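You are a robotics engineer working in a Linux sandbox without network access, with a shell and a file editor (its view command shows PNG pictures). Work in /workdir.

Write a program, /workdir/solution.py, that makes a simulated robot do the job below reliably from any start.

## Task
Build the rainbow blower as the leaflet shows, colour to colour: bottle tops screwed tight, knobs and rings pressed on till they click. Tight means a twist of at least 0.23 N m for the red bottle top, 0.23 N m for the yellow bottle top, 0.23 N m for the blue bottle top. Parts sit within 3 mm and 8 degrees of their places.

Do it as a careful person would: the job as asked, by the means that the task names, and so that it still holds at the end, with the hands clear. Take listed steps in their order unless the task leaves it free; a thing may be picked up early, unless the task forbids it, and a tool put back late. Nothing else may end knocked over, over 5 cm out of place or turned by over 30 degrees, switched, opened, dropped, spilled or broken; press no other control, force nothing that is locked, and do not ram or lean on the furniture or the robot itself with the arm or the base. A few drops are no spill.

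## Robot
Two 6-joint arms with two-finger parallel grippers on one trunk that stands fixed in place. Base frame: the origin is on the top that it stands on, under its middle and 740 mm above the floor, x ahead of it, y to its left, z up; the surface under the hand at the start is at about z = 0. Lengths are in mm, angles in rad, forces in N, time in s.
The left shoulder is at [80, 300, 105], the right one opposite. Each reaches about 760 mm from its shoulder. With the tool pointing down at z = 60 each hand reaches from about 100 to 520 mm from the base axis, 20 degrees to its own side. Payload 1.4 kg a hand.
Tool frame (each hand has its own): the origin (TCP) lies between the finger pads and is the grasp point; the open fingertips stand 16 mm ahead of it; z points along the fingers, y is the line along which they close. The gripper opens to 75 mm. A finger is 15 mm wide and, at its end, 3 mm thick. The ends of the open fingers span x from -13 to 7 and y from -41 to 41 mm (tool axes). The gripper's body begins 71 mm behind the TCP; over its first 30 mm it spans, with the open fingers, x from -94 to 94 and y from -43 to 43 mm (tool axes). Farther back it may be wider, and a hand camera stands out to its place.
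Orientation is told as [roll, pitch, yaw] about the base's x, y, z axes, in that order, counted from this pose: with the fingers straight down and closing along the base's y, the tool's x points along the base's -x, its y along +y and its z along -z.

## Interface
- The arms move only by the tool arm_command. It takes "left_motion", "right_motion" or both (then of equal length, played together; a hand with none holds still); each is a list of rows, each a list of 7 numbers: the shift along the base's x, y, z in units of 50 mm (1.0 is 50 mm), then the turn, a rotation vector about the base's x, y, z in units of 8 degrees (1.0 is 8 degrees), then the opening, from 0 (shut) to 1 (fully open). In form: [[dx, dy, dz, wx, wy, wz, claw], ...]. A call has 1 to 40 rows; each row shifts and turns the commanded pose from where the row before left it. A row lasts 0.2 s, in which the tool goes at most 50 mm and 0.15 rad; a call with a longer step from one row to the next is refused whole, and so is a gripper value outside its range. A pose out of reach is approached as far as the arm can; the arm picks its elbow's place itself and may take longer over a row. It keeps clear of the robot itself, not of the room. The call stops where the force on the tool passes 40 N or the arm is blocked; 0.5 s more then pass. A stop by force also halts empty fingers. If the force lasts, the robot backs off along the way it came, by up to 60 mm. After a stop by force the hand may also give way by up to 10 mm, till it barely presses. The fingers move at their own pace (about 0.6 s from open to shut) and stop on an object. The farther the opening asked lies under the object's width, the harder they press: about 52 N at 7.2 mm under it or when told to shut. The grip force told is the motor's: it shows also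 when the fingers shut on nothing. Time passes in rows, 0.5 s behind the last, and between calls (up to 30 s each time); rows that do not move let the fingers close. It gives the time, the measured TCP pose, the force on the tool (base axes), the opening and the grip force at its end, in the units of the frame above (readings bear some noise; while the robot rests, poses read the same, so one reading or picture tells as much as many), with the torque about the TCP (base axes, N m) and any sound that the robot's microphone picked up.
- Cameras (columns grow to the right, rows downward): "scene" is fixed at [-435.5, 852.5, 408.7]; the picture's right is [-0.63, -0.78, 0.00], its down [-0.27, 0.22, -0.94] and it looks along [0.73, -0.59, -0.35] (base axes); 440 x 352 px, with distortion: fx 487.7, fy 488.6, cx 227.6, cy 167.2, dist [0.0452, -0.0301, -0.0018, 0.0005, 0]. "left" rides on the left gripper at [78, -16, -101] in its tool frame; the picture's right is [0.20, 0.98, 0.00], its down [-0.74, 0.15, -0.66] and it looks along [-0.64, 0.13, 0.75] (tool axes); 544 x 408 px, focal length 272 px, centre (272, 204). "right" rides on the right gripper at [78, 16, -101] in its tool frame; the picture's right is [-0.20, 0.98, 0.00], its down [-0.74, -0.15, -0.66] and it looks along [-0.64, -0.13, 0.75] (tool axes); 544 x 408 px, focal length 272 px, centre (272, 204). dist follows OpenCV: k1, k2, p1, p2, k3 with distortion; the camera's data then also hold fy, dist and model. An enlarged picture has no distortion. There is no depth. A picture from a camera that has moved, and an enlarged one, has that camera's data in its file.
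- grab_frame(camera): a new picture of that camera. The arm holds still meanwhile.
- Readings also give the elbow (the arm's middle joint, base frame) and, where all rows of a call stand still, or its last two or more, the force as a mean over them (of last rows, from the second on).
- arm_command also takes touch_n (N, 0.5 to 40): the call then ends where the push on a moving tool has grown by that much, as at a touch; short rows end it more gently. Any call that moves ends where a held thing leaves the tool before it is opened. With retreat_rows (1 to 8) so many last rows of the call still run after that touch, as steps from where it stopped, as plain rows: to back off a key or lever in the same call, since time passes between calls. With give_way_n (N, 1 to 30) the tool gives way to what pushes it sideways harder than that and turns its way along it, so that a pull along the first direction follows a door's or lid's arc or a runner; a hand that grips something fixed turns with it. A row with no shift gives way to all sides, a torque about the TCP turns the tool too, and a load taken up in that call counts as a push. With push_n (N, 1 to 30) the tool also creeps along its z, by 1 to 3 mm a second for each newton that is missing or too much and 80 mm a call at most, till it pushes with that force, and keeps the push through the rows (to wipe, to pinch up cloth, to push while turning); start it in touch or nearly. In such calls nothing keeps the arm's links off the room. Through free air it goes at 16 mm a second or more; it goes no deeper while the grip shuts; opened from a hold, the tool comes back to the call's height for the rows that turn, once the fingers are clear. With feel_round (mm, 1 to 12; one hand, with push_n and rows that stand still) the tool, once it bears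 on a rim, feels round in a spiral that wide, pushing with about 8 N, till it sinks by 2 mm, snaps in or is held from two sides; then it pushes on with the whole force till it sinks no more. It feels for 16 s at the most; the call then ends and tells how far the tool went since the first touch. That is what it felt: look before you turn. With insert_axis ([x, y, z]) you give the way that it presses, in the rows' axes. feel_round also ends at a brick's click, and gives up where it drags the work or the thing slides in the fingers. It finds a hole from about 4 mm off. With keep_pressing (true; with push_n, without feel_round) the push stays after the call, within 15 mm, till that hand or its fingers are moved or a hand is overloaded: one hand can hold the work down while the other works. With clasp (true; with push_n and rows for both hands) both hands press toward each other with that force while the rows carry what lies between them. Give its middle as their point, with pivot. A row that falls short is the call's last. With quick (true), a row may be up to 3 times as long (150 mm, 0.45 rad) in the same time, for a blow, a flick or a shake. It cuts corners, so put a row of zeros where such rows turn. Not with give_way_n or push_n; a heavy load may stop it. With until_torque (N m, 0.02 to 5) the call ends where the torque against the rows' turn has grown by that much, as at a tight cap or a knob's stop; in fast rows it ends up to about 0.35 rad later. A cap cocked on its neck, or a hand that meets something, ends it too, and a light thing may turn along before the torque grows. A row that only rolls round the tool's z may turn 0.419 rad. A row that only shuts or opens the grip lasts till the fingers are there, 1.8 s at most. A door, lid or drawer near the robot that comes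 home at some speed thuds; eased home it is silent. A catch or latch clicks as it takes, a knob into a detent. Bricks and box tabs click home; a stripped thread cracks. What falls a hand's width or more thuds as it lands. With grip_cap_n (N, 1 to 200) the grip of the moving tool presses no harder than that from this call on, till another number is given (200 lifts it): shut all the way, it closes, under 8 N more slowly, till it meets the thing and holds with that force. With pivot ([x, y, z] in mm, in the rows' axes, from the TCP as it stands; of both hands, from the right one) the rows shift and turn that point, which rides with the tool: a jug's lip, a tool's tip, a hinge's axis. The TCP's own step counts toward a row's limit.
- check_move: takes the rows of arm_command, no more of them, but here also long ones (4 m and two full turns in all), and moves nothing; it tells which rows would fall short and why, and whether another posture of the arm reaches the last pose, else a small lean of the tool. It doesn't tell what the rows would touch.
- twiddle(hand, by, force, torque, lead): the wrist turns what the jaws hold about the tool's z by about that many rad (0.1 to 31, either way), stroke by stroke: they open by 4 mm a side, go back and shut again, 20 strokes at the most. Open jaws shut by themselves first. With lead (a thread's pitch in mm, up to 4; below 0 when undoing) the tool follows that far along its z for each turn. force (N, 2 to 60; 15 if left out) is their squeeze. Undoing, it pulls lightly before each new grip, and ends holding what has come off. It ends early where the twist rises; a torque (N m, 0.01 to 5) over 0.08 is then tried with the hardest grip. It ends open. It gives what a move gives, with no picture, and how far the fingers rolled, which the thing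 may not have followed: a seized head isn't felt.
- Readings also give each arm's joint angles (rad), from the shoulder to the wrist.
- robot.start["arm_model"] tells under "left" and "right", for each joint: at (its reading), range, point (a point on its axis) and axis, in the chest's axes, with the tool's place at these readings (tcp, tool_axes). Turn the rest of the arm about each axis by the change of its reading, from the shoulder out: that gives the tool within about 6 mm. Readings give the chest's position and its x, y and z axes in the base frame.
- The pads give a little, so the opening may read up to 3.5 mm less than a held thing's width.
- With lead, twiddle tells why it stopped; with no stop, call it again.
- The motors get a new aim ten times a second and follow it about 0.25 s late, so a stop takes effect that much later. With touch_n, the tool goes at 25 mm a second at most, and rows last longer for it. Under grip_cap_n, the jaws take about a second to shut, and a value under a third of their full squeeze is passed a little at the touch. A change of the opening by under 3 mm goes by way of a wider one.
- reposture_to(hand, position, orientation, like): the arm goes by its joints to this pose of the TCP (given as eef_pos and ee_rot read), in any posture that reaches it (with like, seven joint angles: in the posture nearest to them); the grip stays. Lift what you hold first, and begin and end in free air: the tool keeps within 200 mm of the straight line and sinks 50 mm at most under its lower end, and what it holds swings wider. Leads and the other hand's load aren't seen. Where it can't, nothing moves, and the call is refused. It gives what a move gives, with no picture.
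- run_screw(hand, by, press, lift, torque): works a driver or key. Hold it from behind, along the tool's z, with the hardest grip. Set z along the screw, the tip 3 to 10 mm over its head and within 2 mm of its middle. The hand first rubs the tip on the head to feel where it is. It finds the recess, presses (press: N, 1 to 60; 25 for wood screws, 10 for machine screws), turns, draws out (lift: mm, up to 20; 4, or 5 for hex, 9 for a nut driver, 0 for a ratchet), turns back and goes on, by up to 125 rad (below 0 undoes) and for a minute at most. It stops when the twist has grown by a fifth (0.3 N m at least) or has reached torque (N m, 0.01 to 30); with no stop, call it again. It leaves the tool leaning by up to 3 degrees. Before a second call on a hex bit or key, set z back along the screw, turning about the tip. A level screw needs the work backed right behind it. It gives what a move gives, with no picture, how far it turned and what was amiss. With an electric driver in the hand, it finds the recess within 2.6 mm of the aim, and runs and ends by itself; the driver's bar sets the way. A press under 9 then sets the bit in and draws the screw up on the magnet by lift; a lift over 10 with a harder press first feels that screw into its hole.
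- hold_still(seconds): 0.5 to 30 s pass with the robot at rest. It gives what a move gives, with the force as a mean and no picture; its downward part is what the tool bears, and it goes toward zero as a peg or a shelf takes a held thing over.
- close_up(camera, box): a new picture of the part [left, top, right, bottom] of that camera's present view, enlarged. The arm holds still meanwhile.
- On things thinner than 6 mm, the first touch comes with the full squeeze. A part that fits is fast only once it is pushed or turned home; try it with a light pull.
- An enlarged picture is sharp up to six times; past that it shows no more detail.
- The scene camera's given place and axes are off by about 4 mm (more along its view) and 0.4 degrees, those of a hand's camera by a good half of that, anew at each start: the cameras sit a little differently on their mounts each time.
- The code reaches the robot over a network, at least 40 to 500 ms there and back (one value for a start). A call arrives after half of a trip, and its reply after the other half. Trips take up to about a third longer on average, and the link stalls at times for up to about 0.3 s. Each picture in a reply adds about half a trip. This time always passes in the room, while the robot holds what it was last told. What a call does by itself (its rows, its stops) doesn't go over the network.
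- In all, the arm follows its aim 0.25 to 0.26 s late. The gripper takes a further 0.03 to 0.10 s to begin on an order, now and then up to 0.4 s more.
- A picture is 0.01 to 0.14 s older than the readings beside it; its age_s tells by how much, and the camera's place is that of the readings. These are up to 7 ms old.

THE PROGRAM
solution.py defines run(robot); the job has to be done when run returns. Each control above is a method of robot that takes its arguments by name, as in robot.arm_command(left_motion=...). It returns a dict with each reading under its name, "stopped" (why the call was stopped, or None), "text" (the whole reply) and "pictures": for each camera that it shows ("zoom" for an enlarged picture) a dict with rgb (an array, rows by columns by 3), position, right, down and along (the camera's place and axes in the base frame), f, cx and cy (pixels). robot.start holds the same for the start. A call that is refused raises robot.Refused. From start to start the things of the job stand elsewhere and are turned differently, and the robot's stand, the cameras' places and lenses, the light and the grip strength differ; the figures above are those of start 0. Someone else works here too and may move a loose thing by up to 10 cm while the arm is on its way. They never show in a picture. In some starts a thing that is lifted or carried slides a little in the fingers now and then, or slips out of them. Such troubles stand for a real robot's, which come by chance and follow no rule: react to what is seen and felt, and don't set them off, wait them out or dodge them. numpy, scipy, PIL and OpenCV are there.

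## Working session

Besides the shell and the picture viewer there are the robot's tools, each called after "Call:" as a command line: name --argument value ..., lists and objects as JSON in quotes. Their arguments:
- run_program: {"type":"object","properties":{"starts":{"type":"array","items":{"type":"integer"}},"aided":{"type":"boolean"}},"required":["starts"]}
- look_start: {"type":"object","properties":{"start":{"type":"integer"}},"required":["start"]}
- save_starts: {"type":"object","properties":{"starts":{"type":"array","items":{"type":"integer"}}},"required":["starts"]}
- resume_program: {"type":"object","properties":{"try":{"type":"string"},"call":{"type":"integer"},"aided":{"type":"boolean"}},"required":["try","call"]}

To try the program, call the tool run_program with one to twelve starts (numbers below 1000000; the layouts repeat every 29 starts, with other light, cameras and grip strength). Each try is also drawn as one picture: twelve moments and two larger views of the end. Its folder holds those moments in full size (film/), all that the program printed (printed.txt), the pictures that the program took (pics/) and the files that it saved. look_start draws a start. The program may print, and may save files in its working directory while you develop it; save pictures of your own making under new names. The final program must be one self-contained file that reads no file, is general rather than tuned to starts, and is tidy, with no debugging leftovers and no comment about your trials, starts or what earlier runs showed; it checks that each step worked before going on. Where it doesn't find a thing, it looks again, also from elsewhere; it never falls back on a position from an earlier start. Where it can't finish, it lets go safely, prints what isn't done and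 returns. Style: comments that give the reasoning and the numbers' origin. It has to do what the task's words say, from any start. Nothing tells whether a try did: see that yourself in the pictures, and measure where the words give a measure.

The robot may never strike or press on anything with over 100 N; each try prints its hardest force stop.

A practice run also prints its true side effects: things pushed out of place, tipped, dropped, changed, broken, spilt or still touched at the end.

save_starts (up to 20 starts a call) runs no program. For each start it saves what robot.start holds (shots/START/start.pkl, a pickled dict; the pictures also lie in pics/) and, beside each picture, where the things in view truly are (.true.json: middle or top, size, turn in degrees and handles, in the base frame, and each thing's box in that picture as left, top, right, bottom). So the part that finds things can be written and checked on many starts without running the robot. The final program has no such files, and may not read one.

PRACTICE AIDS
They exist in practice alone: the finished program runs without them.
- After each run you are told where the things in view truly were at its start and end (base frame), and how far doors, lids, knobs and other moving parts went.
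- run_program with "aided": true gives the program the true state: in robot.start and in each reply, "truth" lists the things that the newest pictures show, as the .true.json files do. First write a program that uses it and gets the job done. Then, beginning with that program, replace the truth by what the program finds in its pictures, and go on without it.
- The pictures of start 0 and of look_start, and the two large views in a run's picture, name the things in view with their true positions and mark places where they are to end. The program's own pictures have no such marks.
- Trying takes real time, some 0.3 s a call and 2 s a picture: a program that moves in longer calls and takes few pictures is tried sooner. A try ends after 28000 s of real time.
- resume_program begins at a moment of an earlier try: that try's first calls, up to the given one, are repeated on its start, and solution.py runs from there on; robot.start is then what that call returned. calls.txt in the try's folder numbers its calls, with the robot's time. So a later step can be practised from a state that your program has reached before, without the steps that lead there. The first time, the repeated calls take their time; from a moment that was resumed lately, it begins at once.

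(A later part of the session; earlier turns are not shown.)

```bash
cd /workdir && sed -n 1,310p src/70_build.py
```

```text
# ---------------------------------------------------------------------------------------------
# Building
# ---------------------------------------------------------------------------------------------

# Viewpoints: swing, wrist's reach and height, lean, roll. They keep the fingertips 140 mm up, and
# vary every joint so that its error can be told from the others'.
VIEWPOINTS = [(0, 410, 350, 20, 0), (0, 380, 335, 8, 50), (0, 290, 330, 0, 105), (-50, 290, 330, 0, 100),
              (-50, 410, 350, 18, 45), (-50, 340, 325, 0, -10), (-50, 300, 330, 0, -100),
              (-10, 280, 330, 0, -100), (-20, 380, 355, 12, -45), PARKED]
OUTER_VIEWPOINTS = [(35, 340, 325, 0, 10), (45, 260, 330, 0, 80), (80, 230, 330, 0, -105), PARKED]

PINCH = np.array([-1., 0., -12.])          # a held part's axis runs through this point of the hand
# Angles between the fingers and a part's axis. Below 0 the camera looks too nearly along that axis
# for joining, but such a grasp fetches a part out from under the arm's own shoulder.
LEANS = np.array([-28, -15, 0, 8, 15, 22, 30, 38]) * DEG
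TUMBLED_LEANS = np.array([-150, -105, -90, -75, -60, 0, 15, 30, 38, 45, 55, 62, 75, 90, 105, 135, 150]) * DEG
SELF_RIGHTING = 28 * DEG                   # let go at this tilt, all but a bottle top fall back upright
# Fingertips' height above the part's foot (so that they clear its seat) and how far that may be
# off, the width between the pads, the opening on the way down and for letting go, the squeeze in N.
Grip = namedtuple('Grip', 'tips slack width opening release squeeze')
GRIPS = {'knob': Grip(5., 2., 23.5, 42., 34., 40.), 'valve': Grip(17.5, 2., 14., 36., 21., 25.),
         'bottle': Grip(56., 2.5, 52.8, 73., 73., 40.), 'pad': Grip(4.8, 1.4, 52., 70., 68., 20.),
         'ring': Grip(6., 2., 60., 75., 74., 40.)}
HOVER = 35.
LEVEL = 3 * DEG                            # a lesser tilt may be the picture's error
# How far a guess may be off, in shift and turn: for a part on the table, one that has tumbled,
# one in the fingers, and one in its seat.
STANDING, TUMBLED = [5, 5, 2, 0.01, 0.01, 0.01], [5, 5, 4, 0.1, 0.1, 0.1]
HELD, SEATED = [3, 3, 3, 0.05, 0.05, 0.05], [1.5, 1.5, 3, 0.05, 0.05, 0.05]
# Ways in which a part can slide in the fingers, the least first: across the camera's line of
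# sight (along it the fit follows by itself), and round the line between the pads.
SLIDES = [shift(*PINCH + way * np.array([0.8, 0, 0.6])) @ about(Y, turn * DEG) @ shift(*-PINCH)
          for way, turn in sorted(((way, turn) for way in (0, -4, 4, -8, 8) for turn in (0, -12, 12, -24, 24)),
                                  key=lambda slide: np.hypot(slide[0], slide[1] / 3))]
SCREW_PUSH = 13.                           # N; its friction keeps the light box from turning along
TIGHT = 0.46                               # N m: twice what is asked, as friction adds up to 0.15
THREAD, PITCH = 720 * DEG, 3.              # a bottle top's turn from rest to home, and mm per turn


def grasp_for(kind, lean):
    """The part's pose in the hand frame, when the fingers lean that much from its axis."""
    lowest_corner = 4 * np.cos(lean) + 6 * abs(np.sin(lean))          # of the fingertip, under PINCH
    return shift(*PINCH) @ about(Y, lean) @ shift(z=-GRIPS[kind].tips - lowest_corner)


def lean_of(grasp):
    return np.arctan2(grasp[X, Z], grasp[Z, Z])


def seat_for(kind, colour, height):
    return on_box('spindle' if kind == 'knob' else 'socket', colour) @ shift(z=height)


def stood_at(pose, seat):
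    """The pose moved onto the seat's origin and axis, without a turn about that axis."""
    return make_pose(with_axis(pose, seat[:3, Z])[:3, :3], seat[:3, 3])


def come_to_rest(part, pose):
    """The pose in which a part ends up when it is let go on the table."""
    return shift(*part.at(pose).middle[:2]) if tilt(pose) < 1.5 * SELF_RIGHTING else pose


def ways_to_rest(part, spots, tipped):
    """Poses for putting a part down: upright on each spot; if it is tipped, also aslant or lying."""
    angles = (SELF_RIGHTING, 90 * DEG)[part.kind == 'bottle':] if tipped else ()
    return [shift(*spot) for spot in spots] + [part.lying(angle, towards, spot) for angle in angles
                                               for spot in spots[:3] for towards in TURNS[::6]]


# A way to take a part: what it costs, with which arm, the part's pose in the hand, the hand's pose,
# and where the part has to be put down on its way (None if it can go straight to its seat).
Move = namedtuple('Move', 'cost arm grasp hand relay', defaults=(None,) * 4)


def cheapest(moves):
    return min(moves, key=lambda move: move.cost, default=Move(np.inf))


class Builder:
    def __init__(self, robot):
        self.robot = robot
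        self.world = World(robot)
        self.planner = Planner(self.world)
        self.turned = dict.fromkeys(COLOURS, 0.)       # how far each bottle top is screwed in

    # ----- Looking -----

    def visit(self, arm, stops, aside=0):
        views = []
        for swing, *rest in stops:
            arm.travel([viewpoint(arm, swing + aside, *rest)])
            views.append(self.world.look(arm))
        return views

    def survey(self):
        """Maps the table from above, and calibrates the arms on the way."""
        world = self.world
        for arm in world.arms:
            views = [View(arm, self.robot.start['pictures'][arm.side]), *self.visit(arm, VIEWPOINTS)]
            find_mount(arm, views)
            note('mount', arm.side, arm.mount[:3, 3] - arm.told_mount[:3, 3])
            for view in views:
                view.locate()
            world.views += views
        rough = ((40, 60), (12, 20))
        try:
            world.map_parts(rough)
        except Trouble:
            for arm in world.arms:
                world.views += self.visit(arm, VIEWPOINTS, aside=15)
            world.map_parts(rough)
        world.map_furniture()
        for arm, side in zip(world.arms, world.sides[::-1]):
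            if abs(side) > 640:            # the outer viewpoints need that much table
                world.views += self.visit(arm, OUTER_VIEWPOINTS)
        world.map_parts(((6, 12),))
        world.map_furniture()
        world.suspect_strays()
        note('map', len(world.parts), [f'{p} {p.place.round()}' for p in world.parts])

    def peek(self, arms, points, weights):
        """A view from where one of the arms sees these points best; None if there is little to see."""
        gain, joints, arm = max(((*self.planner.lookout(arm, points, weights), arm) for arm in arms),
                                key=lambda lookout: lookout[0])
        note('peek', arm.side, gain, joints)
        if gain < 1.5:
            return None
        self.go(arm, arm.pose_at(joints))
        view = self.world.look(arm)
        self.planner.peeked.append(view.eye)
        return view

    def search(self):
        """Looks over the table for missing parts, the likeliest places first."""
        world = self.world
        for _ in range(14):
            view = world.missing() and self.peek(world.arms, world.cells, world.unsure)
            if not view:
                break
            world.unsure *= 1 - 0.8 * view.clearness(world.cells)
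            world.sight_box(view)
            world.follow_moves(view)
            world.find_missing(view)

    def box_in(self, view):
        """The box's pose in a view. If it isn't there, it is looked for from above."""
        pose = self.world.sight_box(view)
        if pose is not None:
            return pose
        self.rise(view.arm, 50)
        around = apply(self.world.box.pose, np.mgrid[-150:151:50, -110:71:45, 32:33].reshape(3, -1).T)
        weights = np.ones(len(around))
        for _ in range(3):
            view = self.peek([view.arm], around, weights)
            if view is None or self.world.sight_box(view, afresh=True) is not None:
                break
            weights *= 1 - 0.7 * view.clearness(around)
        raise Trouble('the air box was not where it had been')

    def check_grasp(self, arm, view):
        """Measures how the part lies in the fingers; it may have slid."""
        guesses = [view.hand_pose @ slide @ arm.grasp for slide in SLIDES]
        seen = self.world.sight(view, arm.held, guesses, HELD)
        if seen is not None:
            arm.grasp = inverse(arm.pose) @ seen
        return seen is not None

    # ----- Choosing -----

    def puts(self, arm, part, grasp, goal, joining):
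        """Rates the hand poses that have the part at the goal."""
        seat = SEATS[part.kind]
        lift = seat.clear - seat.rest + 20 if joining else HOVER
        if joining and part.kind == 'bottle':
            return self.planner.strokes(arm, goal, grasp, (part,), lift)
        hands, cost = self.planner.stances(arm, goal, grasp, GRIPS[part.kind].release, (part,), lift)
        if joining and part.kind != 'valve':       # pushed by slanting fingers, it tips and slides off
            cost += 60 * max(0, lean_of(grasp) - 15 * DEG) ** 2
        return hands, cost

    def takes(self, part):
        """Each arm's best way to take the part with each lean."""
        moves = []
        for arm in self.world.arms:
            for lean in LEANS if is_upright(part) else TUMBLED_LEANS:
                grasp = grasp_for(part.kind, lean)
                hands, cost = self.planner.stances(arm, part.pose, grasp, GRIPS[part.kind].opening, (part,), HOVER)
                cost += 6 * (np.arccos(hands[:, Z, Z].clip(-1, 1)) - 12 * DEG) ** 2
                cost += 6 * self.planner.hiding(arm, part, hands)
                moves.append(Move(cost.min(), arm, grasp, hands[cost.argmin()]))
        return [move for move in moves if np.isfinite(move.cost)]

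    def bring(self, part, takes, goal, joining):
        """The take with which the part gets to the goal most cheaply."""
        return cheapest(take._replace(cost=take.cost + self.puts(take.arm, part, take.grasp, goal, joining)[1].min())
                        for take in takes if not joining or 0 <= lean_of(take.grasp) < 47 * DEG)

    def way(self, part, seat, relays):
        """The first move of a good way to the seat, with the part put down that often at most.

        It is put down upright, for the other arm or a better grasp; one that has tumbled may also
        be laid down pointing another way, from which the wrist can stand it up."""
        takes, there = self.takes(part), part.pose
        best = self.bring(part, takes, seat, True)
        if not relays or not takes:
            return best
        spots = self.planner.spots(part, (seat[:3, 3] + [330, 0, 0]) * [0.5, 0.2, 0], 5)
        for rest in ways_to_rest(part, spots, tilt(there) > 60 * DEG):
            move = self.bring(part, takes, rest, False)
            if move.cost < best.cost:
                part.pose = come_to_rest(part, rest)
                cost = move.cost + 2 + self.way(part, seat, relays - 1).cost
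                part.pose = there
                best = cheapest([best, move._replace(cost=cost, relay=rest)])
            if best.relay is not None and best.cost < 6 + 9 * relays:
                break
        return best

    def choose(self, kind, colour):
        """Which part to take for that place, and how."""
        parts = [part for part in self.world.parts
                 if part.kind == kind and part.seat is None and part.colour in (colour, WHITE)]
        if not parts:
            self.world.unsure += 0.3       # so that the next search goes over everything again
            raise Trouble('it has not been found')
        seat = self.world.box.pose @ seat_for(kind, colour, SEATS[kind].rest)
        for relays in range(3):
            moves = {part: self.way(part, seat, relays) for part in parts}
            part = min(parts, key=lambda part: moves[part].cost)
            if moves[part].cost < 13 + 17 * relays:       # an easy take and put cost about 5
                break
        move = moves[part]
        if not np.isfinite(move.cost):
            self.world.lose(part)          # a new look may put it right, or show that it isn't there
            raise Trouble('neither arm can get it to its place')
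        note('choose', move.cost, move.arm.side, round(tilt(move.grasp) / DEG), part.place, None if move.relay is None else move.relay[:3, 2:].T)
        return part, move

    # ----- Moving parts about -----

    def go(self, arm, pose):
        self.park(self.planner.other(arm))
        arm.travel(self.planner.route(arm, arm.joints_at(pose)))

    def park(self, arm):
        goal = viewpoint(arm, *PARKED)
        if abs(arm.read - goal).max() > 0.1:
            arm.travel(self.planner.route(arm, goal))

    def rise(self, arm, height):
        """Up by that much, or as far as the arm gets."""
        arm.unload()
        poses = np.array([shift(z=lift) @ arm.pose if arm.held else backed_off(arm.pose, lift)
                          for lift in np.linspace(0, height, 8)[1:]])
        within = joint_room(arm.joints_at(poses)) > 0.01
        if within[0] and height > 1:
            arm.glide(poses[np.cumprod(within).sum() - 1], speed=90, rest=0)

    def abandon(self, arm, part, why):
        """Has a part looked for anew. It may still stand between the fingers, so they rise first."""
        self.world.lose(part)
        self.rise(arm, HOVER + 15)
        raise Trouble(why)

    def grip(self, part, move):
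        """Closes the fingers on a part; False if it has been moved and needs a new plan."""
        world, arm, grip, planned = self.world, move.arm, GRIPS[part.kind], part.pose
        arm.claw = grip.opening / FULL_OPENING
        self.go(arm, backed_off(move.hand, HOVER))
        for lift, *within in ((9, 3., 3.), (0, 1.4, grip.slack)):
            view = world.look(arm)
            if part.seat is not None:
                self.box_in(view)
            elif lift:
                world.follow_moves(view)
            if norm(part.place - planned[:3, 3]) > 12:
                self.rise(arm, HOVER * (not lift))
                return False
            guesses = guesses_near(view, part, view.near(part, world.things))
            seen = world.sight(view, part, guesses, STANDING if tilt(part.pose) < LEVEL else TUMBLED)
            if seen is None:
                self.abandon(arm, part, f'the {part} is not where it was')
            change = gap(planned, seen)
            if part.seat is None:          # the map keeps its height, which the arm reads less well
                part.pose = shift(*seen[:2, 3], part.place[Z]) if tilt(seen) < LEVEL else seen
            if norm(change[:3]) > 15 or norm(change[3:]) > 10 * DEG:
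                self.rise(arm, HOVER * (not lift))
                return False
            arm.settle(backed_off(seen @ inverse(planned) @ move.hand, lift), PINCH, *within)
        arm.grasp = inverse(arm.pose) @ seen
        arm.set_fingers(0, grip_cap_n=grip.squeeze)
        note('gripped', arm.opening, arm.grasp[:3, 3] - move.grasp[:3, 3])
        if abs(arm.opening - grip.width + 1) > 3.5:        # the pads give by about 1 mm
            width = arm.opening
            arm.set_fingers(grip.opening)
            self.abandon(arm, part, f'the fingers closed to {width:.0f} mm, not on the {part}')
        arm.held = part
        arm.grasp = shift(y=-arm.grasp[Y, 3]) @ arm.grasp        # the pads have centred it
        return True

    def carry(self, arm, goal, joining):
        """Brings the held part to hover over the goal."""
        part, seat = arm.held, SEATS[arm.held.kind]
        hands, cost = self.puts(arm, part, arm.grasp, goal, joining)
        if not np.isfinite(cost.min()):
            raise Trouble(f'the {arm.side} arm can not bring the {part} there')
        self.go(arm, shift(z=seat.clear - seat.rest + 18 if joining else 25) @ hands[cost.argmin()])

    def lower(self, arm, seat, push, rim=np.inf):
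```

```bash
cd /workdir && sed -n 311,600p src/70_build.py
```

```text
        """Lowers the held part till it snaps or the hand feels that force.

        The soft arm drags a part sideways that stands on a rim; above that height this ends it too."""
        for _ in range(20):
            place = arm.held_over(seat)
            note('lower', place, arm.force, arm.heard)
            if 'snap' in arm.heard or arm.force[Z] > push or place[Z] < -6 or arm.short:
                break
            if place[Z] > rim and norm(place[:2]) > 3:
                break
            arm.glide(shift(z=-4) @ arm.pose, speed=15, rest=2)

    def let_go(self, arm):
        """Takes the push off, opens the fingers and lifts them clear."""
        part = arm.held
        arm.unload()
        part.pose, arm.held = arm.pose @ arm.grasp, None
        arm.set_fingers(GRIPS[part.kind].release)
        self.rise(arm, HOVER)

    def set_down(self, arm, rest):
        """Puts the held part on the table in that pose."""
        part = arm.held
        self.carry(arm, rest, False)
        view = self.world.look(arm)
        self.check_grasp(arm, view)
        self.world.follow_moves(view)
        aim = stood_at(arm.pose @ arm.grasp, shift(z=6) @ rest) @ inverse(arm.grasp)
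        if self.planner.room(arm, arm.joints_at(aim)[None], arm.opening, loaded=True)[0] < -3:
            raise Trouble(f'there is no room for the {part} there')
        arm.settle(aim, arm.grasp[:3, 3], 4, 3)
        arm.heard = ''
        self.lower(arm, shift(*rest[:3, 3]), max(arm.force[Z], 0) + 3)
        self.let_go(arm)
        part.pose = come_to_rest(part, shift(*(part.place - rest[:3, 3])[:2]) @ rest)

    def free_hands(self):
        """After a trouble: finds out what the hands still hold, puts that down and lifts them."""
        for arm in self.world.arms:
            part = arm.held
            if part:
                arm.set_fingers(0)
                part.pose = arm.pose @ arm.grasp
                if arm.opening < GRIPS[part.kind].width - 6:
                    note('dropped', str(part), part.place, arm.opening)
                    arm.held = None
                    self.world.lose(part)
                elif part.seat is not None:
                    self.let_go(arm)
                else:
                    self.rise(arm, 30 * (part.lowest < 130))
                    self.put_aside(arm)
            if arm.claw == 0:
                arm.set_fingers(GRIPS[part.kind].release if part else FULL_OPENING)
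            if self.planner.room(arm, arm.read[None], arm.opening)[0] < 10:
                self.rise(arm, HOVER)

    def put_aside(self, arm):
        """Sets the held part down nearby: upright if the arm can, else as it is held."""
        part = arm.held
        for rest in ways_to_rest(part, self.planner.spots(part, part.place, 8), True):
            if self.puts(arm, part, arm.grasp, rest, False)[1].min() < 12:
                return self.set_down(arm, rest)
        raise Trouble(f'there is nowhere to put the {part}')

    # ----- Joining -----

    def line_up(self, arm, colour, height, within):
        """Measures part and seat in one picture, and brings the part that high over the seat.

        Gives the seat's pose, or None if either has moved so far that a new stance is needed."""
        part, view = arm.held, self.world.look(arm)
        if not self.check_grasp(arm, view):
            raise Trouble(f'the {part} has slid far in the fingers')
        seat = self.box_in(view) @ seat_for(part.kind, colour, 0)
        off = inverse(seat) @ arm.pose @ arm.grasp
        note('off', off[:3, 3], tilt(off) / DEG)
        aim = stood_at(arm.pose @ arm.grasp, seat @ shift(z=height)) @ inverse(arm.grasp)
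        down = arm.joints_at(shift(z=SEATS[part.kind].rest - height) @ aim)[None]
        if (norm(off[:2, 3]) > 20 or tilt(off) > 8 * DEG or joint_room(down)[0] < 0.01
                or self.planner.room(arm, down, arm.opening)[0] < -4):
            return None
        arm.settle(aim, arm.grasp[:3, 3], within, 2.5)
        return seat

    def join(self, arm, colour):
        """Puts the held part into its seat."""
        part, levels = arm.held, SEATS[arm.held.kind]
        inside, arm.heard = levels.inside, ''
        for again in range(4):
            self.carry(arm, self.world.box.pose @ seat_for(part.kind, colour, levels.rest), True)
            seat = self.line_up(arm, colour, levels.clear + 6, 1.5)
            seat = seat if seat is None else self.line_up(arm, colour, levels.rim + 3, 0.7)
            if seat is not None:
                if not again:
                    self.lower(arm, seat, np.clip(arm.force[Z], 0, 2) + min(levels.push, 6.), inside)
                place = arm.held_over(seat)
                if place[Z] > inside and norm(place[:2]) < 3.6 and 'snap' not in arm.heard:
                    # It is a millimetre or two off; the spiral finds a hole from 4 mm.
                    arm.play([], rest=2, push_n=8, feel_round=3 + (again > 1), insert_axis=[0, 0, -1])
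                    place = arm.held_over(seat)
                    note('felt', place, arm.force, arm.heard)
                if (place[Z] < inside and norm(place[:2]) < 8) or 'snap' in arm.heard:
                    part.seat = seat_for(part.kind, colour, levels.rest)
                    if part.kind == 'bottle':
                        self.turned[colour] = 0.
                    return
            self.rise(arm, BOX_TOP + levels.clear + 18 - (arm.pose @ arm.grasp)[Z, 3])
        raise Trouble(f'the {part} does not go into its seat')

    def drive_home(self, arm):
        """Presses or screws on the held part in its seat, lets go, and checks it."""
        part, levels, home = arm.held, SEATS[arm.held.kind], True
        if part.kind == 'bottle':
            home = self.screw(arm)
        else:
            self.lower(arm, self.world.box.pose @ part.seat, levels.push)
            # A catch takes at about 5 N, so one that bears the full push in silence has taken before.
            if part.kind in CLICKING and 'snap' not in arm.heard and arm.force[Z] < levels.push:
                raise Trouble(f'the {part} has not clicked')
        self.let_go(arm)
        self.world.move_box(self.world.box.pose)
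        if home:
            self.confirm(arm, part)

    def confirm(self, arm, part):
        """Looks whether a part that has been let go sits in its place."""
        view = self.world.look(arm)
        part.seat[Z, 3] = BOX_TOP + SEATS[part.kind].home
        seat = self.box_in(view) @ part.seat
        seen = self.world.sight(view, part, [seat @ shift(z=height) for height in (0, 5, 10)], SEATED)
        if seen is None:
            self.abandon(arm, part, f'the {part} is not seen in its place')
        off = inverse(seat) @ seen
        note('confirm', off[:3, 3], tilt(off) / DEG)
        if norm(off[:3, 3]) > 3 or tilt(off) > 6 * DEG:
            part.seat, part.pose = None, seen
            raise Trouble(f'the {part} sits {norm(off[:3, 3]):.0f} mm and {tilt(off) / DEG:.0f} degrees off')
        part.fast = True

    def screw(self, arm):
        """One clockwise stroke on the held bottle top, as far as the wrist gets; True if it is tight."""
        part, turned, tight = arm.held, self.turned, False
        colour = part.colour
        # Well past the thread's end without a twist, the box may be turning along: press harder,
        # and look again after a short stroke.
        push = SCREW_PUSH + 8 * (turned[colour] > THREAD + 30 * DEG)
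        end = max(THREAD + 35 * DEG, turned[colour] + 20 * DEG)
        arm.press(np.clip(push - arm.force[Z], 0, push))
        for _ in range(40):
            # Once seated, the twist grows by up to 0.15 N m a degree.
            near_end = turned[colour] > THREAD - 55 * DEG
            step = np.interp(arm.torque[Z], [0.15, 0.22, 0.35], [6, 3, 1.5]) * DEG if near_end else 30 * DEG
            # The hand can't know the thread's axis exactly, so it gives way to side loads (the arm
            # has about 3 N/mm and 60 N m/rad there), and keeps up its push.
            ease = np.r_[0.25 * arm.force[:2], np.clip(0.7 * (arm.force[Z] - push), -3, 3),
                         0.012 * arm.torque[:2], 0]
            poses = [nudge(arm.pose @ arm.grasp @ about(Z, -step * share) @ inverse(arm.grasp), ease * share)
                     for share in np.linspace(0, 1, 4 if near_end else 6)[1:]]
            path = arm.joints_at(np.array(poses))
            free = joint_room(path) > 0.04
            free[free] = self.planner.room(arm, path[free], FULL_OPENING, (part,)) > 2 if free.any() else []
            path = path[np.cumprod(free) > 0]
            if not len(path) or turned[colour] > end:
                break
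            before = arm.pose
            stopped = arm.follow(path, rest=3 if near_end else 2, until_torque=0.4)
            turned[colour] -= gap(before, arm.pose)[5]
            note('turn', round(turned[colour] / DEG), (arm.pose @ arm.grasp)[:3, 3] - self.world.box.pose[:3] @ part.seat[:, 3], arm.force, arm.torque, stopped)
            tight = stopped or arm.torque[Z] > TIGHT
            if tight or arm.short or not free.all():
                break
        levels = SEATS['bottle']
        part.seat[Z, 3] = BOX_TOP + max(levels.home, levels.rest - PITCH * turned[colour] / (2 * np.pi))
        if tight and turned[colour] < THREAD - 120 * DEG:
            raise Trouble(f'the {part} binds after {turned[colour] / DEG:.0f} degrees')
        return tight

    def regrip(self, part):
        """The best way to take a part in its seat: for a bottle top, that with the longest stroke."""
        moves = []
        for arm in self.world.arms:
            away = norm(arm.pose[:3, 3] - part.place) > 200
            for lean in LEANS[3:-1]:
                grasp = grasp_for(part.kind, lean)
                hands, cost = self.puts(arm, part, grasp, part.pose, True)
                moves.append(Move(cost.min() + 6 * (lean - 15 * DEG) ** 2 + 0.7 * away, arm, grasp,
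                                  hands[cost.argmin()]))
        move = cheapest(moves)
        if not np.isfinite(move.cost):
            raise Trouble(f'neither arm can get at the {part}')
        note('regrip', move.cost, move.arm.side, round(tilt(move.grasp) / DEG))
        return move

    # ----- The job -----

    def seated(self, kind, colour):
        """The part that is in that place, fast or not, or None."""
        levels, place = SEATS[kind], seat_for(kind, colour, 0)
        for part in self.world.parts:
            if part.kind == kind and part.colour in (colour, WHITE):
                off = inverse(place) @ (inverse(self.world.box.pose) @ part.pose if part.seat is None else part.seat)
                # A pad that lies aslant has its edge on the rim, and has to be put in anew.
                if (norm(off[:2, 3]) < 5 and off[Z, 3] < levels.inside
                        and tilt(off) < (4 if kind == 'pad' else 8) * DEG):
                    part.seat = place @ shift(z=max(off[Z, 3], levels.home))
                    return part
        return None

    def is_done(self, kind, colour):
        part = self.seated(kind, colour)
        return part is not None and part.fast

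    def advance(self, kind, colour):
        """One more move towards having that part fast in that colour's place."""
        part = self.seated(kind, colour)
        part, move = (part, self.regrip(part)) if part else self.choose(kind, colour)
        if not self.grip(part, move):
            return
        move.arm.heard = ''
        if not self.seated(kind, colour):
            self.rise(move.arm, 25)
            if move.relay is not None:
                return self.set_down(move.arm, move.relay)
            self.join(move.arm, colour)
        self.drive_home(move.arm)

    def fit(self, kind, colour):
        """Works at one part till it is fast, or four things have gone wrong."""
        note('STEP', kind, COLOUR_NAMES[colour])
        self.planner.shunned, troubles = [], 0
        for _ in range(16):                # a bottle top takes up to eight strokes
            if self.is_done(kind, colour) or troubles == 4:
                break
            try:
                if troubles:
                    self.free_hands()
                self.search()
                self.advance(kind, colour)
            except Trouble as trouble:
                print(f'TROUBLE {COLOUR_NAMES[colour]} {kind}: {trouble}')
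                self.planner.shunned += self.planner.latest
                troubles += 1

    def withdraw(self):
        """Leaves both hands empty and clear of everything."""
        for _ in range(3):
            try:
                self.free_hands()
                for arm in self.world.arms:
                    self.park(arm)
                return
            except Trouble as trouble:
                print(f'TROUBLE Withdrawing: {trouble}')
        for arm in self.world.arms:
            if arm.held:                   # no planned way is left: straight down, by feel
                arm.heard = ''
                self.lower(arm, np.eye(4), max(arm.force[Z], 0) + 4)
                self.let_go(arm)

    def order(self, kind):
        """The colours of a step, the part nearest to the box first: the others would hem it in."""
        block = solids_of(self.world.box)[0]
        away = {part.colour: block.distance(part.middle) for part in self.world.parts if part.kind == kind}
        return sorted(COLOURS, key=lambda colour: away.get(colour, 0))

    def build(self):
        """Goes through the leaflet's steps; a step that can't be finished is the last."""
        self.survey()
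        self.search()
        for kind in KINDS:
            for colour in 2 * self.order(kind):     # what fails gets a second turn, with more room
                if not self.is_done(kind, colour):
                    self.fit(kind, colour)
                    if not self.is_done(kind, colour):
                        self.withdraw()
            if not all(self.is_done(kind, colour) for colour in COLOURS):
                break
        self.withdraw()


def run(robot):
    builder = Builder(robot)
    try:
        builder.build()
    except Trouble as trouble:
        print(f'TROUBLE Stopped: {trouble}')
    undone = [f'{COLOUR_NAMES[colour]} {kind}' for kind in KINDS for colour in COLOURS
              if not builder.is_done(kind, colour)]
    print('Not done: ' + ', '.join(undone) if undone else 'The blower is built.')
```

```bash
cd /workdir && cat src/50_world.py
```

```text
# ---------------------------------------------------------------------------------------------
# The map, and the arms' reading errors
# ---------------------------------------------------------------------------------------------

# From one pose to the next a joint's play (most in the first and last) changes its error by:
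JOINT_PLAY = np.array([0.17, 0.08, 0.08, 0.1, 0.1, 0.2]) * DEG
TRUNK = [(49, 0, 60), (35, 60, 110), (23, 110, 700)]       # the robot's column, as drums


class Mark:
    """Something that stood upright and still through several views: x, y, z and heading."""

    def __init__(self, thing):
        self.state = np.r_[thing.place[:2], 0., heading(thing.pose)]
        self.height_doubt = 5. if thing.kind == 'bottle' else 0.2     # it may stand in the holder

    @property
    def pose(self):
        return shift(*self.state[:3]) @ about(Z, self.state[3])


def add_sighting(view, mark, thing, fit, offset=np.eye(4)):
    """Keeps a fitted pose in the camera's frame, where later corrections don't change it."""
    turn = np.kron(np.eye(2), view.axes)
    doubt = np.linalg.inv(turn.T @ fit.certainty @ turn + np.diag([1e-4] * 3 + [1.] * 3))
    doubt += np.diag([0.3, 0.3, 0.6, 0.1 * DEG, 0.1 * DEG, 0.1 * DEG]) ** 2     # the shapes' own error
    view.sightings.append((mark, offset, inverse(view.pose) @ thing.pose,
                           np.linalg.cholesky(np.linalg.inv(doubt)).T))


def calibrate(arms, views, tolerances=(4, 4)):
    """Finds the reading errors and the marks' places with which all sightings agree best.

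    tolerances: for each round, how many mm a sighting may be off and still count half."""
    views = [view for view in views if view.sightings]
    marks = list({id(s[0]): s[0] for view in views for s in view.sightings}.values())
    size = len(ERROR_SIZE)
    first = {id(item): size * i for i, item in enumerate(arms)}
    first.update({id(mark): size * len(arms) + 4 * i for i, mark in enumerate(marks)})
    prior = 1 / np.concatenate([ERROR_SIZE] * len(arms) + [[1e3, 1e3, m.height_doubt, 10] for m in marks]) ** 2
    trials = np.vstack([np.zeros(size), np.diag(ERROR_SIZE) / 100])
    for tolerance in tolerances:
        matrix = np.diag(prior)
        vector = -prior * np.concatenate([arm.error for arm in arms] + [m.state * [0, 0, 1, 0] for m in marks])
        for view in views:
            cameras = view.arm.camera(view.read, view.arm.error + trials)
            camera, sway = cameras[0], gap(cameras[0], cameras[1:]).T / (ERROR_SIZE / 100)
            turn = np.kron(np.eye(2), camera[:3, :3])
            slopes, misses, plays = [], [], []
            for mark, offset, local, root in view.sightings:
                seen, due = camera @ local, mark.pose @ offset
                miss, way = gap(seen, due), seen[:3, 3] - camera[:3, 3]
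                whiten = root @ turn.T / np.hypot(1, norm(np.cross(miss[:3], unit(way))) / tolerance) ** 2
                lever = np.eye(6)
                lever[:3, 3:] = np.cross(way, np.eye(3))
                slope = np.zeros((6, len(prior)))
                a, m = first[id(view.arm)], first[id(mark)]
                slope[:, a:a + size] = lever @ sway
                slope[:3, m:m + 3] = -np.eye(3)
                slope[:, m + 3] = -np.r_[np.cross([0, 0, 1], due[:3, 3] - mark.state[:3]), 0, 0, 1]
                slopes.append(whiten @ slope)
                misses.append(whiten @ miss)
                plays.append(whiten @ lever @ sway[:, :6] * JOINT_PLAY)
            slope, play = np.vstack(slopes), np.vstack(plays)
            weighted = np.linalg.solve(np.eye(len(play)) + play @ play.T, slope).T
            matrix += weighted @ slope
            vector += weighted @ np.concatenate(misses)
        step = np.linalg.solve(matrix, vector)
        for arm in arms:
            arm.set_error(arm.error + step[first[id(arm)]:][:size])
        for mark in marks:
            mark.state = mark.state + step[first[id(mark)]:][:4]


def worth(group):
    """How well (view, thing, fit) entries attest a thing: one clear sighting gives 40 to 60."""
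    return sum(fit.support ** 3 * min(fit.count, 60) for _, _, fit in group)


def groups(spots, radius):
    """Sorts such entries into groups that lie together, the best attested first."""
    spots, result = list(spots), []
    while spots:
        group = max(([s for s in spots if norm((s[1].place - seed[1].place)[:2]) < radius]
                     for seed in spots), key=worth)
        spots = [s for s in spots if s not in group]
        result.append(group)
    return result


def middle_of(group):
    return np.median([thing.place for _, thing, _ in group], axis=0)


def box_through(places, radius):
    """The box pose that suits most of the fittings found, {(fitting, colour): place}, or None."""
    model = np.array([on_box(*key)[:2, 3] for key in places])
    seen = np.array([place[:2] for place in places.values()])
    best, most = None, 2.
    for i in range(len(seen)):
        for j in range(i):
            (a, b), (c, d) = seen[i] - seen[j], model[i] - model[j]
            pose = about(Z, np.arctan2(b, a) - np.arctan2(d, c))
            pose[:2, 3] = (seen[i] + seen[j] - pose[:2, :2] @ (model[i] + model[j])) / 2
            votes = (1 / (1 + (norm(model @ pose[:2, :2].T + pose[:2, 3] - seen) / radius) ** 4)).sum()
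            if votes > most:
                best, most = pose, votes
    return best


class Solid:
    """A block (three half sizes) or an upright drum (radius and half height) to keep clear of."""

    def __init__(self, pose, half):
        self.pose, self.half = pose, np.array(half, float)

    def distance(self, points):
        local = abs((points - self.pose[:3, 3]) @ self.pose[:3, :3])
        if len(self.half) == 2:
            local = np.stack([np.hypot(local[..., X], local[..., Y]), local[..., Z]], -1)
        beyond = local - self.half
        return norm(np.maximum(beyond, 0)) + np.minimum(beyond.max(-1), 0)


def drums(pose, stack):
    return [Solid(pose @ shift(z=(foot + top) / 2), (radius, (top - foot) / 2)) for radius, foot, top in stack]


def solids_of(thing):
    if thing.kind == 'box':
        nipple = Solid(thing.pose @ shift(BOX_HALF[X] + 10, BOX_MIDDLE[Y], 16), (10, 5, 5))
        return [Solid(thing.pose @ shift(*BOX_MIDDLE), BOX_HALF), nipple] + [
            Solid(thing.pose @ on_box(fitting, colour) @ shift(z=7), (radius, 7))
            for fitting, radius in (('socket', 18.3), ('spindle', 4)) for colour in COLOURS]
    return drums(thing.pose, BODIES[thing.kind])


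class World:
    """Both arms and everything on the table."""

    def __init__(self, robot):
        self.robot = robot
        self.arms = [Arm(robot, side) for side in FOOT]
        self.views = []                    # the whole pictures that serve the calibration
        self.box, self.parts, self.furniture = None, [], []
        self.sides = None                  # the table's ends in y
        self.cells = None                  # points all over the table ...
        self.unsure = None                 # ... and how likely each is to hide a missing part
        self.glimpses = Counter()          # how often a missing part has been seen too poorly

    @property
    def things(self):
        return [self.box, *self.parts] if self.box else []

    def look(self, arm):
        return View(arm, self.robot.grab_frame(camera=arm.side)['pictures'][arm.side])

    def enlarge(self, view, point, across):
        """A close-up, that many mm across, around a point that the view shows."""
        size = view.size * np.clip(across * view.focal / view.depth(point) / view.size[1], 1 / 5, 0.9)
        corner = np.clip(view.project(point) - size / 2, 0, view.size - size)
        box = [int(v) for v in (*corner, *(corner + size))]
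        return View(view.arm, self.robot.close_up(camera=view.arm.side, box=box)['pictures']['zoom'], view)

    def recalibrate(self, tolerances=(3,)):
        calibrate(self.arms, self.views, tolerances)

    def map_parts(self, rounds):
        """Finds box and upright parts in the views, and calibrates the arms by them.

        Each round names how far heights and places may still be wrong."""
        for slack, radius in rounds:
            spots = {}
            for view in self.views:
                view.sightings = []
                for thing, fit in spot_upright(view, slack):
                    spots.setdefault((thing.kind, thing.colour), []).append((view, thing, fit))
            found = {key: groups(entries, radius) for key, entries in spots.items()}
            pose = box_through({key: middle_of(found[key][0]) for key in found if key[0] not in KINDS},
                               radius / 2)
            if pose is None:
                raise Trouble('the air box was not seen')
            self.box, self.parts = Thing('box', None, pose), []
            self.box.mark = Mark(self.box)
            for key, candidates in found.items():
                for group in candidates[:3 if key[0] == 'valve' else 1]:
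                    if key[0] in KINDS:
                        if worth(group) < 25:      # the sliver of a larger part can pass for a small one
                            break
                        part = Thing(*key, shift(*middle_of(group)))
                        part.mark = Mark(part)
                        self.parts.append(part)
                    for view, thing, fit in group:
                        if key[0] in KINDS:
                            add_sighting(view, part.mark, thing, fit)
                        else:
                            thing.pose = thing.pose @ about(Z, heading(pose) - heading(thing.pose))
                            add_sighting(view, self.box.mark, thing, fit, on_box(*key))
            self.recalibrate(np.geomspace(radius * 0.7, 3, 4))
            for view in self.views:
                view.locate()
            for thing in self.things:
                thing.pose = thing.mark.pose

    def map_furniture(self):
        """Finds the table's sides, the leaflet and the wooden holder in a plan of the views."""
        cell = 4.
        plan = np.moveaxis(np.mgrid[-80:840:cell, -1000:1000:cell], 0, -1)

        def share(test, height):
            points = np.dstack([plan, np.full(plan.shape[:2], height)])
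            seen, passed = np.zeros((2,) + plan.shape[:2])
            for view in self.views:
                pixels = view.project(points)
                shown = view.shows(pixels) & (view.depth(points) > 50) & (norm(points - view.eye) < 750)
                rgb = view.sample(pixels)
                seen += shown
                passed += shown & test(*tints(rgb), rgb[..., 0] / view.mat)
            return passed / np.maximum(seen, 1)

        def tidy(mask, width):
            return cv2.morphologyEx(np.uint8(mask), cv2.MORPH_OPEN, np.ones((width, width), np.uint8))

        mat = tidy(share(is_mat, 0.) > 0.24, 3)
        sides = plan[0, mat.sum(0) * cell > 150, Y]
        self.sides = sides.min(), sides.max()
        self.cells = np.mgrid[20:620:30, sides.min():sides.max():30, 10:11].reshape(3, -1).T
        self.unsure = 0.1 + np.prod([1 - 0.8 * view.clearness(self.cells) for view in self.views], axis=0)
        self.furniture = [Solid(shift(400, y, 0), (900, 100, 900)) for y in (sides.min() - 100, sides.max() + 100)]
        # The leaflet's foot is where the mat gives way to paper; above it the sheet leans back.
        paper = share(lambda a, b, bright: (a > -0.1) & (a < 0.2) & (abs(b) < 0.3) & (bright > 0.9), 0.) > 0.5
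        hidden = tidy(cv2.morphologyEx(np.uint8(paper), cv2.MORPH_CLOSE, np.ones((9, 9), np.uint8))
                      & (mat == 0) & (plan[..., X] > 450), 7)
        foot = np.array([plan[row, column] for column, row in enumerate(hidden.argmax(0))
                         if 0 < plan[row, column, X] < 700 and sides.min() + 50 < plan[row, column, Y] < sides.max() - 50])
        if len(foot) > 25:
            lines = [(slope, np.median(foot[:, X] - slope * foot[:, Y])) for slope in np.arange(-0.3, 0.3, 0.01)]
            on_line = [abs(foot[:, X] - slope * foot[:, Y] - x) < 6 for slope, x in lines]
            best = max(range(len(lines)), key=lambda i: on_line[i].sum())
            (slope, x), ends = lines[best], np.percentile(foot[on_line[best], Y], [2, 98])
            self.furniture.append(Solid(shift(x + slope * ends.mean(), ends.mean()) @ about(Z, -np.arctan(slope))
                                        @ about(Y, 15 * DEG) @ shift(60, 0, 130), (62, np.ptp(ends) / 2 + 20, 155)))
        wood = share(lambda a, b, _: (a > 0.15) & (a < 0.7) & (b < -0.25) & (b > -1) & (b > -2.6 * a), 21.) > 0.55
        wood = tidy(cv2.morphologyEx(np.uint8(wood), cv2.MORPH_CLOSE, np.ones((7, 7), np.uint8)), 5)
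        count, numbers = cv2.connectedComponents(wood)
        for number in range(1, count):
            (x, y), size, turn = cv2.minAreaRect(np.float32(plan[numbers == number]))
            if 120 < max(size) < 320 and min(size) < 100 and x > 0 and sides.min() < y < sides.max():
                self.furniture.append(Solid(shift(x, y, 10.5) @ about(Z, turn * DEG),
                                            (size[0] / 2 + 2, size[1] / 2 + 2, 10.5)))

    def move_box(self, pose):
        """Keeps the box flat on the table, and takes along what is on it."""
        self.box.pose = shift(*pose[:2, 3]) @ about(Z, heading(pose))
        for part in self.parts:
            if part.seat is not None:
                part.pose = self.box.pose @ part.seat

    def others(self, view, *these):
        """All things but these, with held ones where the hand has them."""
        for arm in self.arms:
            if arm.held:
                arm.held.pose = (view.hand_pose if arm is view.arm else arm.pose) @ arm.grasp
        return [thing for thing in self.things if thing not in these]

    def sight_box(self, view, afresh=False):
        """The box's pose as this view has it, or None. What is fixed to it counts as part of it."""
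        fixed = [part for part in self.parts if part.fast and part.kind in ('knob', 'bottle', 'ring')]
        box = self.box.at(self.box.pose)
        box.tubes = np.vstack([box.tubes] + [tubes_of(p.kind, p.colour, p.seat[:3, 3]) for p in fixed])
        if afresh:                         # as far as someone may have moved it, and a little more
            x, y, turn = np.mgrid[-120:121:5, -120:121:5, -30:31:3].reshape(3, -1)
            box.pose = best_cover(view, box, box.pose @ shift(x, y) @ about(Z, turn * DEG))
        guess = box.pose
        fit = Fit([view], box, self.others(view, self.box, *fixed), [5, 5, 3, 0.01, 0.01, 0.03], (10, 6, 3, 2))
        note('box', fit.support, fit.count, gap(guess, box.pose) / [1, 1, 1, DEG, DEG, DEG])
        if fit.support < 0.45 or fit.count < 60:
            return None
        self.move_box(box.pose)
        return box.pose

    def sight(self, view, part, guesses, doubt):
        """The part's pose as a close-up has it, or None if it is near none of the guesses."""
        others = self.others(view, part)
        first = part.at(guesses[0]).paint_middle
        zoom = self.enlarge(view, (first + part.paint_middle) / 2,
                            2.2 * BULK[part.kind][0] + 40 + norm(first - part.paint_middle))
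        best, support = None, 0.55
        for guess in guesses:
            seen = part.at(guess)
            fit = Fit([zoom], seen, others, doubt, (8, 4, 2, 1))
            note('sight', str(part), fit.support, fit.count, gap(part.pose, seen.pose) / [1, 1, 1, DEG, DEG, DEG])
            if fit.support > support and fit.count > 14:
                best, support = seen.pose, fit.support
            if support > 0.8:
                break
        return best

    def follow_moves(self, view):
        """Follows upright parts that someone has put elsewhere, as far as the view shows them."""
        known, unseen = set(), []
        for part in self.others(view, self.box):
            guess, near = part.at(part.pose), view.near(part, self.things)
            loose = part.seat is None and part is not view.arm.held
            match = slide_onto(view, guess, near) if loose else Match(view, guess, near)
            if not loose or (match.score > 0.4 and norm(guess.place - part.place) < view.blur(part.place)):
                known |= {(part.colour, number) for number in match.numbers}
            else:
                unseen.append(part)
        for thing, fit in spot_upright(view, 4, known):
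            alike = [part for part in unseen if (part.kind, part.colour) == (thing.kind, thing.colour)
                     and norm(part.place - thing.place) < 130]
            if alike and fit.count > 15:
                part = min(alike, key=lambda part: norm(part.place - thing.place))
                unseen.remove(part)
                if norm(part.place - thing.place) > view.blur(part.place):
                    note('moved', str(part), thing.place - part.place, fit.support, fit.count)
                    part.pose = shift(*thing.place[:2], thing.place[Z] * (thing.place[Z] > 4))

    def missing(self):
        """Kind and colour of each part of the kit that isn't on the map."""
        kit = [(kind, WHITE if kind == 'valve' else colour) for kind in KINDS for colour in COLOURS]
        return list(Counter(kit) - Counter((part.kind, part.colour) for part in self.parts))

    def lose(self, part):
        """Takes a part off the map; it is to be looked for around its last place."""
        self.parts.remove(part)
        self.suspect(part.middle, 90)

    def suspect(self, place, radius):
        self.unsure += 5 * np.exp(-(norm(self.cells[:, :2] - place[:2]) / radius) ** 2)

    def suspect_strays(self):
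        """Leads the search to where the views show a missing part's colour."""
        for colour in {colour for _, colour in self.missing()}:
            for view in self.views:
                for _, place in self.strays(view, colour):
                    self.suspect(place, 50)

    def over_box(self, point):
        return (abs(apply(inverse(self.box.pose), point) - BOX_MIDDLE)[:2] < np.add(BOX_HALF[:2], 10)).all()

    def strays(self, view, colour):
        """Pixels and likely place of each patch of a colour that isn't on the map, the largest first."""
        tops = [part.place for part in self.parts if part.kind == 'bottle' and part.fast]
        mask = view.patches(colour) > 0
        pixels = np.argwhere(mask)[:, ::-1]
        for thing in self.others(view):
            if thing.colour in (colour, None):
                grown = thing.grown(view.blur(thing.place) / 4)
                pixels = pixels[np.isinf(grown.meet(view.eye, view.rays(pixels))[0])]
        mask[:] = False
        mask[pixels[:, 1], pixels[:, 0]] = True
        count, numbers, sizes, middles = cv2.connectedComponentsWithStats(np.uint8(mask))
        patches = []
        for number in np.argsort(-sizes[1:, 4]) + 1:
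            place = view.on_level(middles[number], BOX_TOP + SEATS['pad'].rim)
            if not any(norm((place - top)[:2]) < 32 for top in tops):
                place = view.on_level(middles[number], 20.)
            area = sizes[number, 4] * (view.depth(place) / view.focal) ** 2      # in square mm
            if (sizes[number, 4] > 40 and 110 < area < 6000 and norm(place - view.eye) < 520
                    and (view.on_mat(place, 25) or self.over_box(place))):
                patches.append((np.argwhere(numbers == number)[:, ::-1], place))
        return patches

    def levels(self, view, part, patch):
        """The heights of what a part may rest on if it shows in that patch: table, box and its seat."""
        return [0.] + [level for level in sorted({BOX_TOP, BOX_TOP + SEATS[part.kind].rest})
                       if self.over_box(view.on_level(patch.mean(0), level + part.paint_height))]

    def find_missing(self, view):
        """Examines stray patches in close-ups, and maps the missing parts among them."""
        for colour in {colour for _, colour in self.missing()}:
            for _, place in self.strays(view, colour)[:3]:
                wanted = [Thing(kind, hue, np.eye(4)) for kind, hue in self.missing() if hue == colour]
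                if not wanted:
                    break
                zoom = self.enlarge(view, place, 40 + 1.5 * max(BULK[part.kind].max() for part in wanted))
                patch = min((pixels for pixels, _ in self.strays(zoom, colour)), default=None,
                            key=lambda pixels: norm(pixels.mean(0) - zoom.project(place)) / len(pixels))
                if patch is None:
                    continue
                score, pose, part = max(
                    ((*spot_anyhow(zoom, part, patch, self.others(zoom), self.levels(zoom, part, patch)), part)
                     for part in wanted), key=lambda entry: entry[0])
                # An unlucky angle gives a poor and perhaps wrong fit, so such a place is looked at
                # again. Less is asked each time, as a part may be half hidden from everywhere.
                part.pose = pose
                if score > max(1.7 - 0.1 * self.glimpses[str(part)], 1.3):
                    self.parts.append(part)
                    del self.glimpses[str(part)]
                elif score > 1:
                    self.glimpses[str(part)] += 1
                    self.suspect(part.middle, 50)

    def solids(self, without=()):
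        return drums(np.eye(4), TRUNK) + self.furniture + [
            solid for thing in self.things if thing not in without for solid in solids_of(thing)]
```

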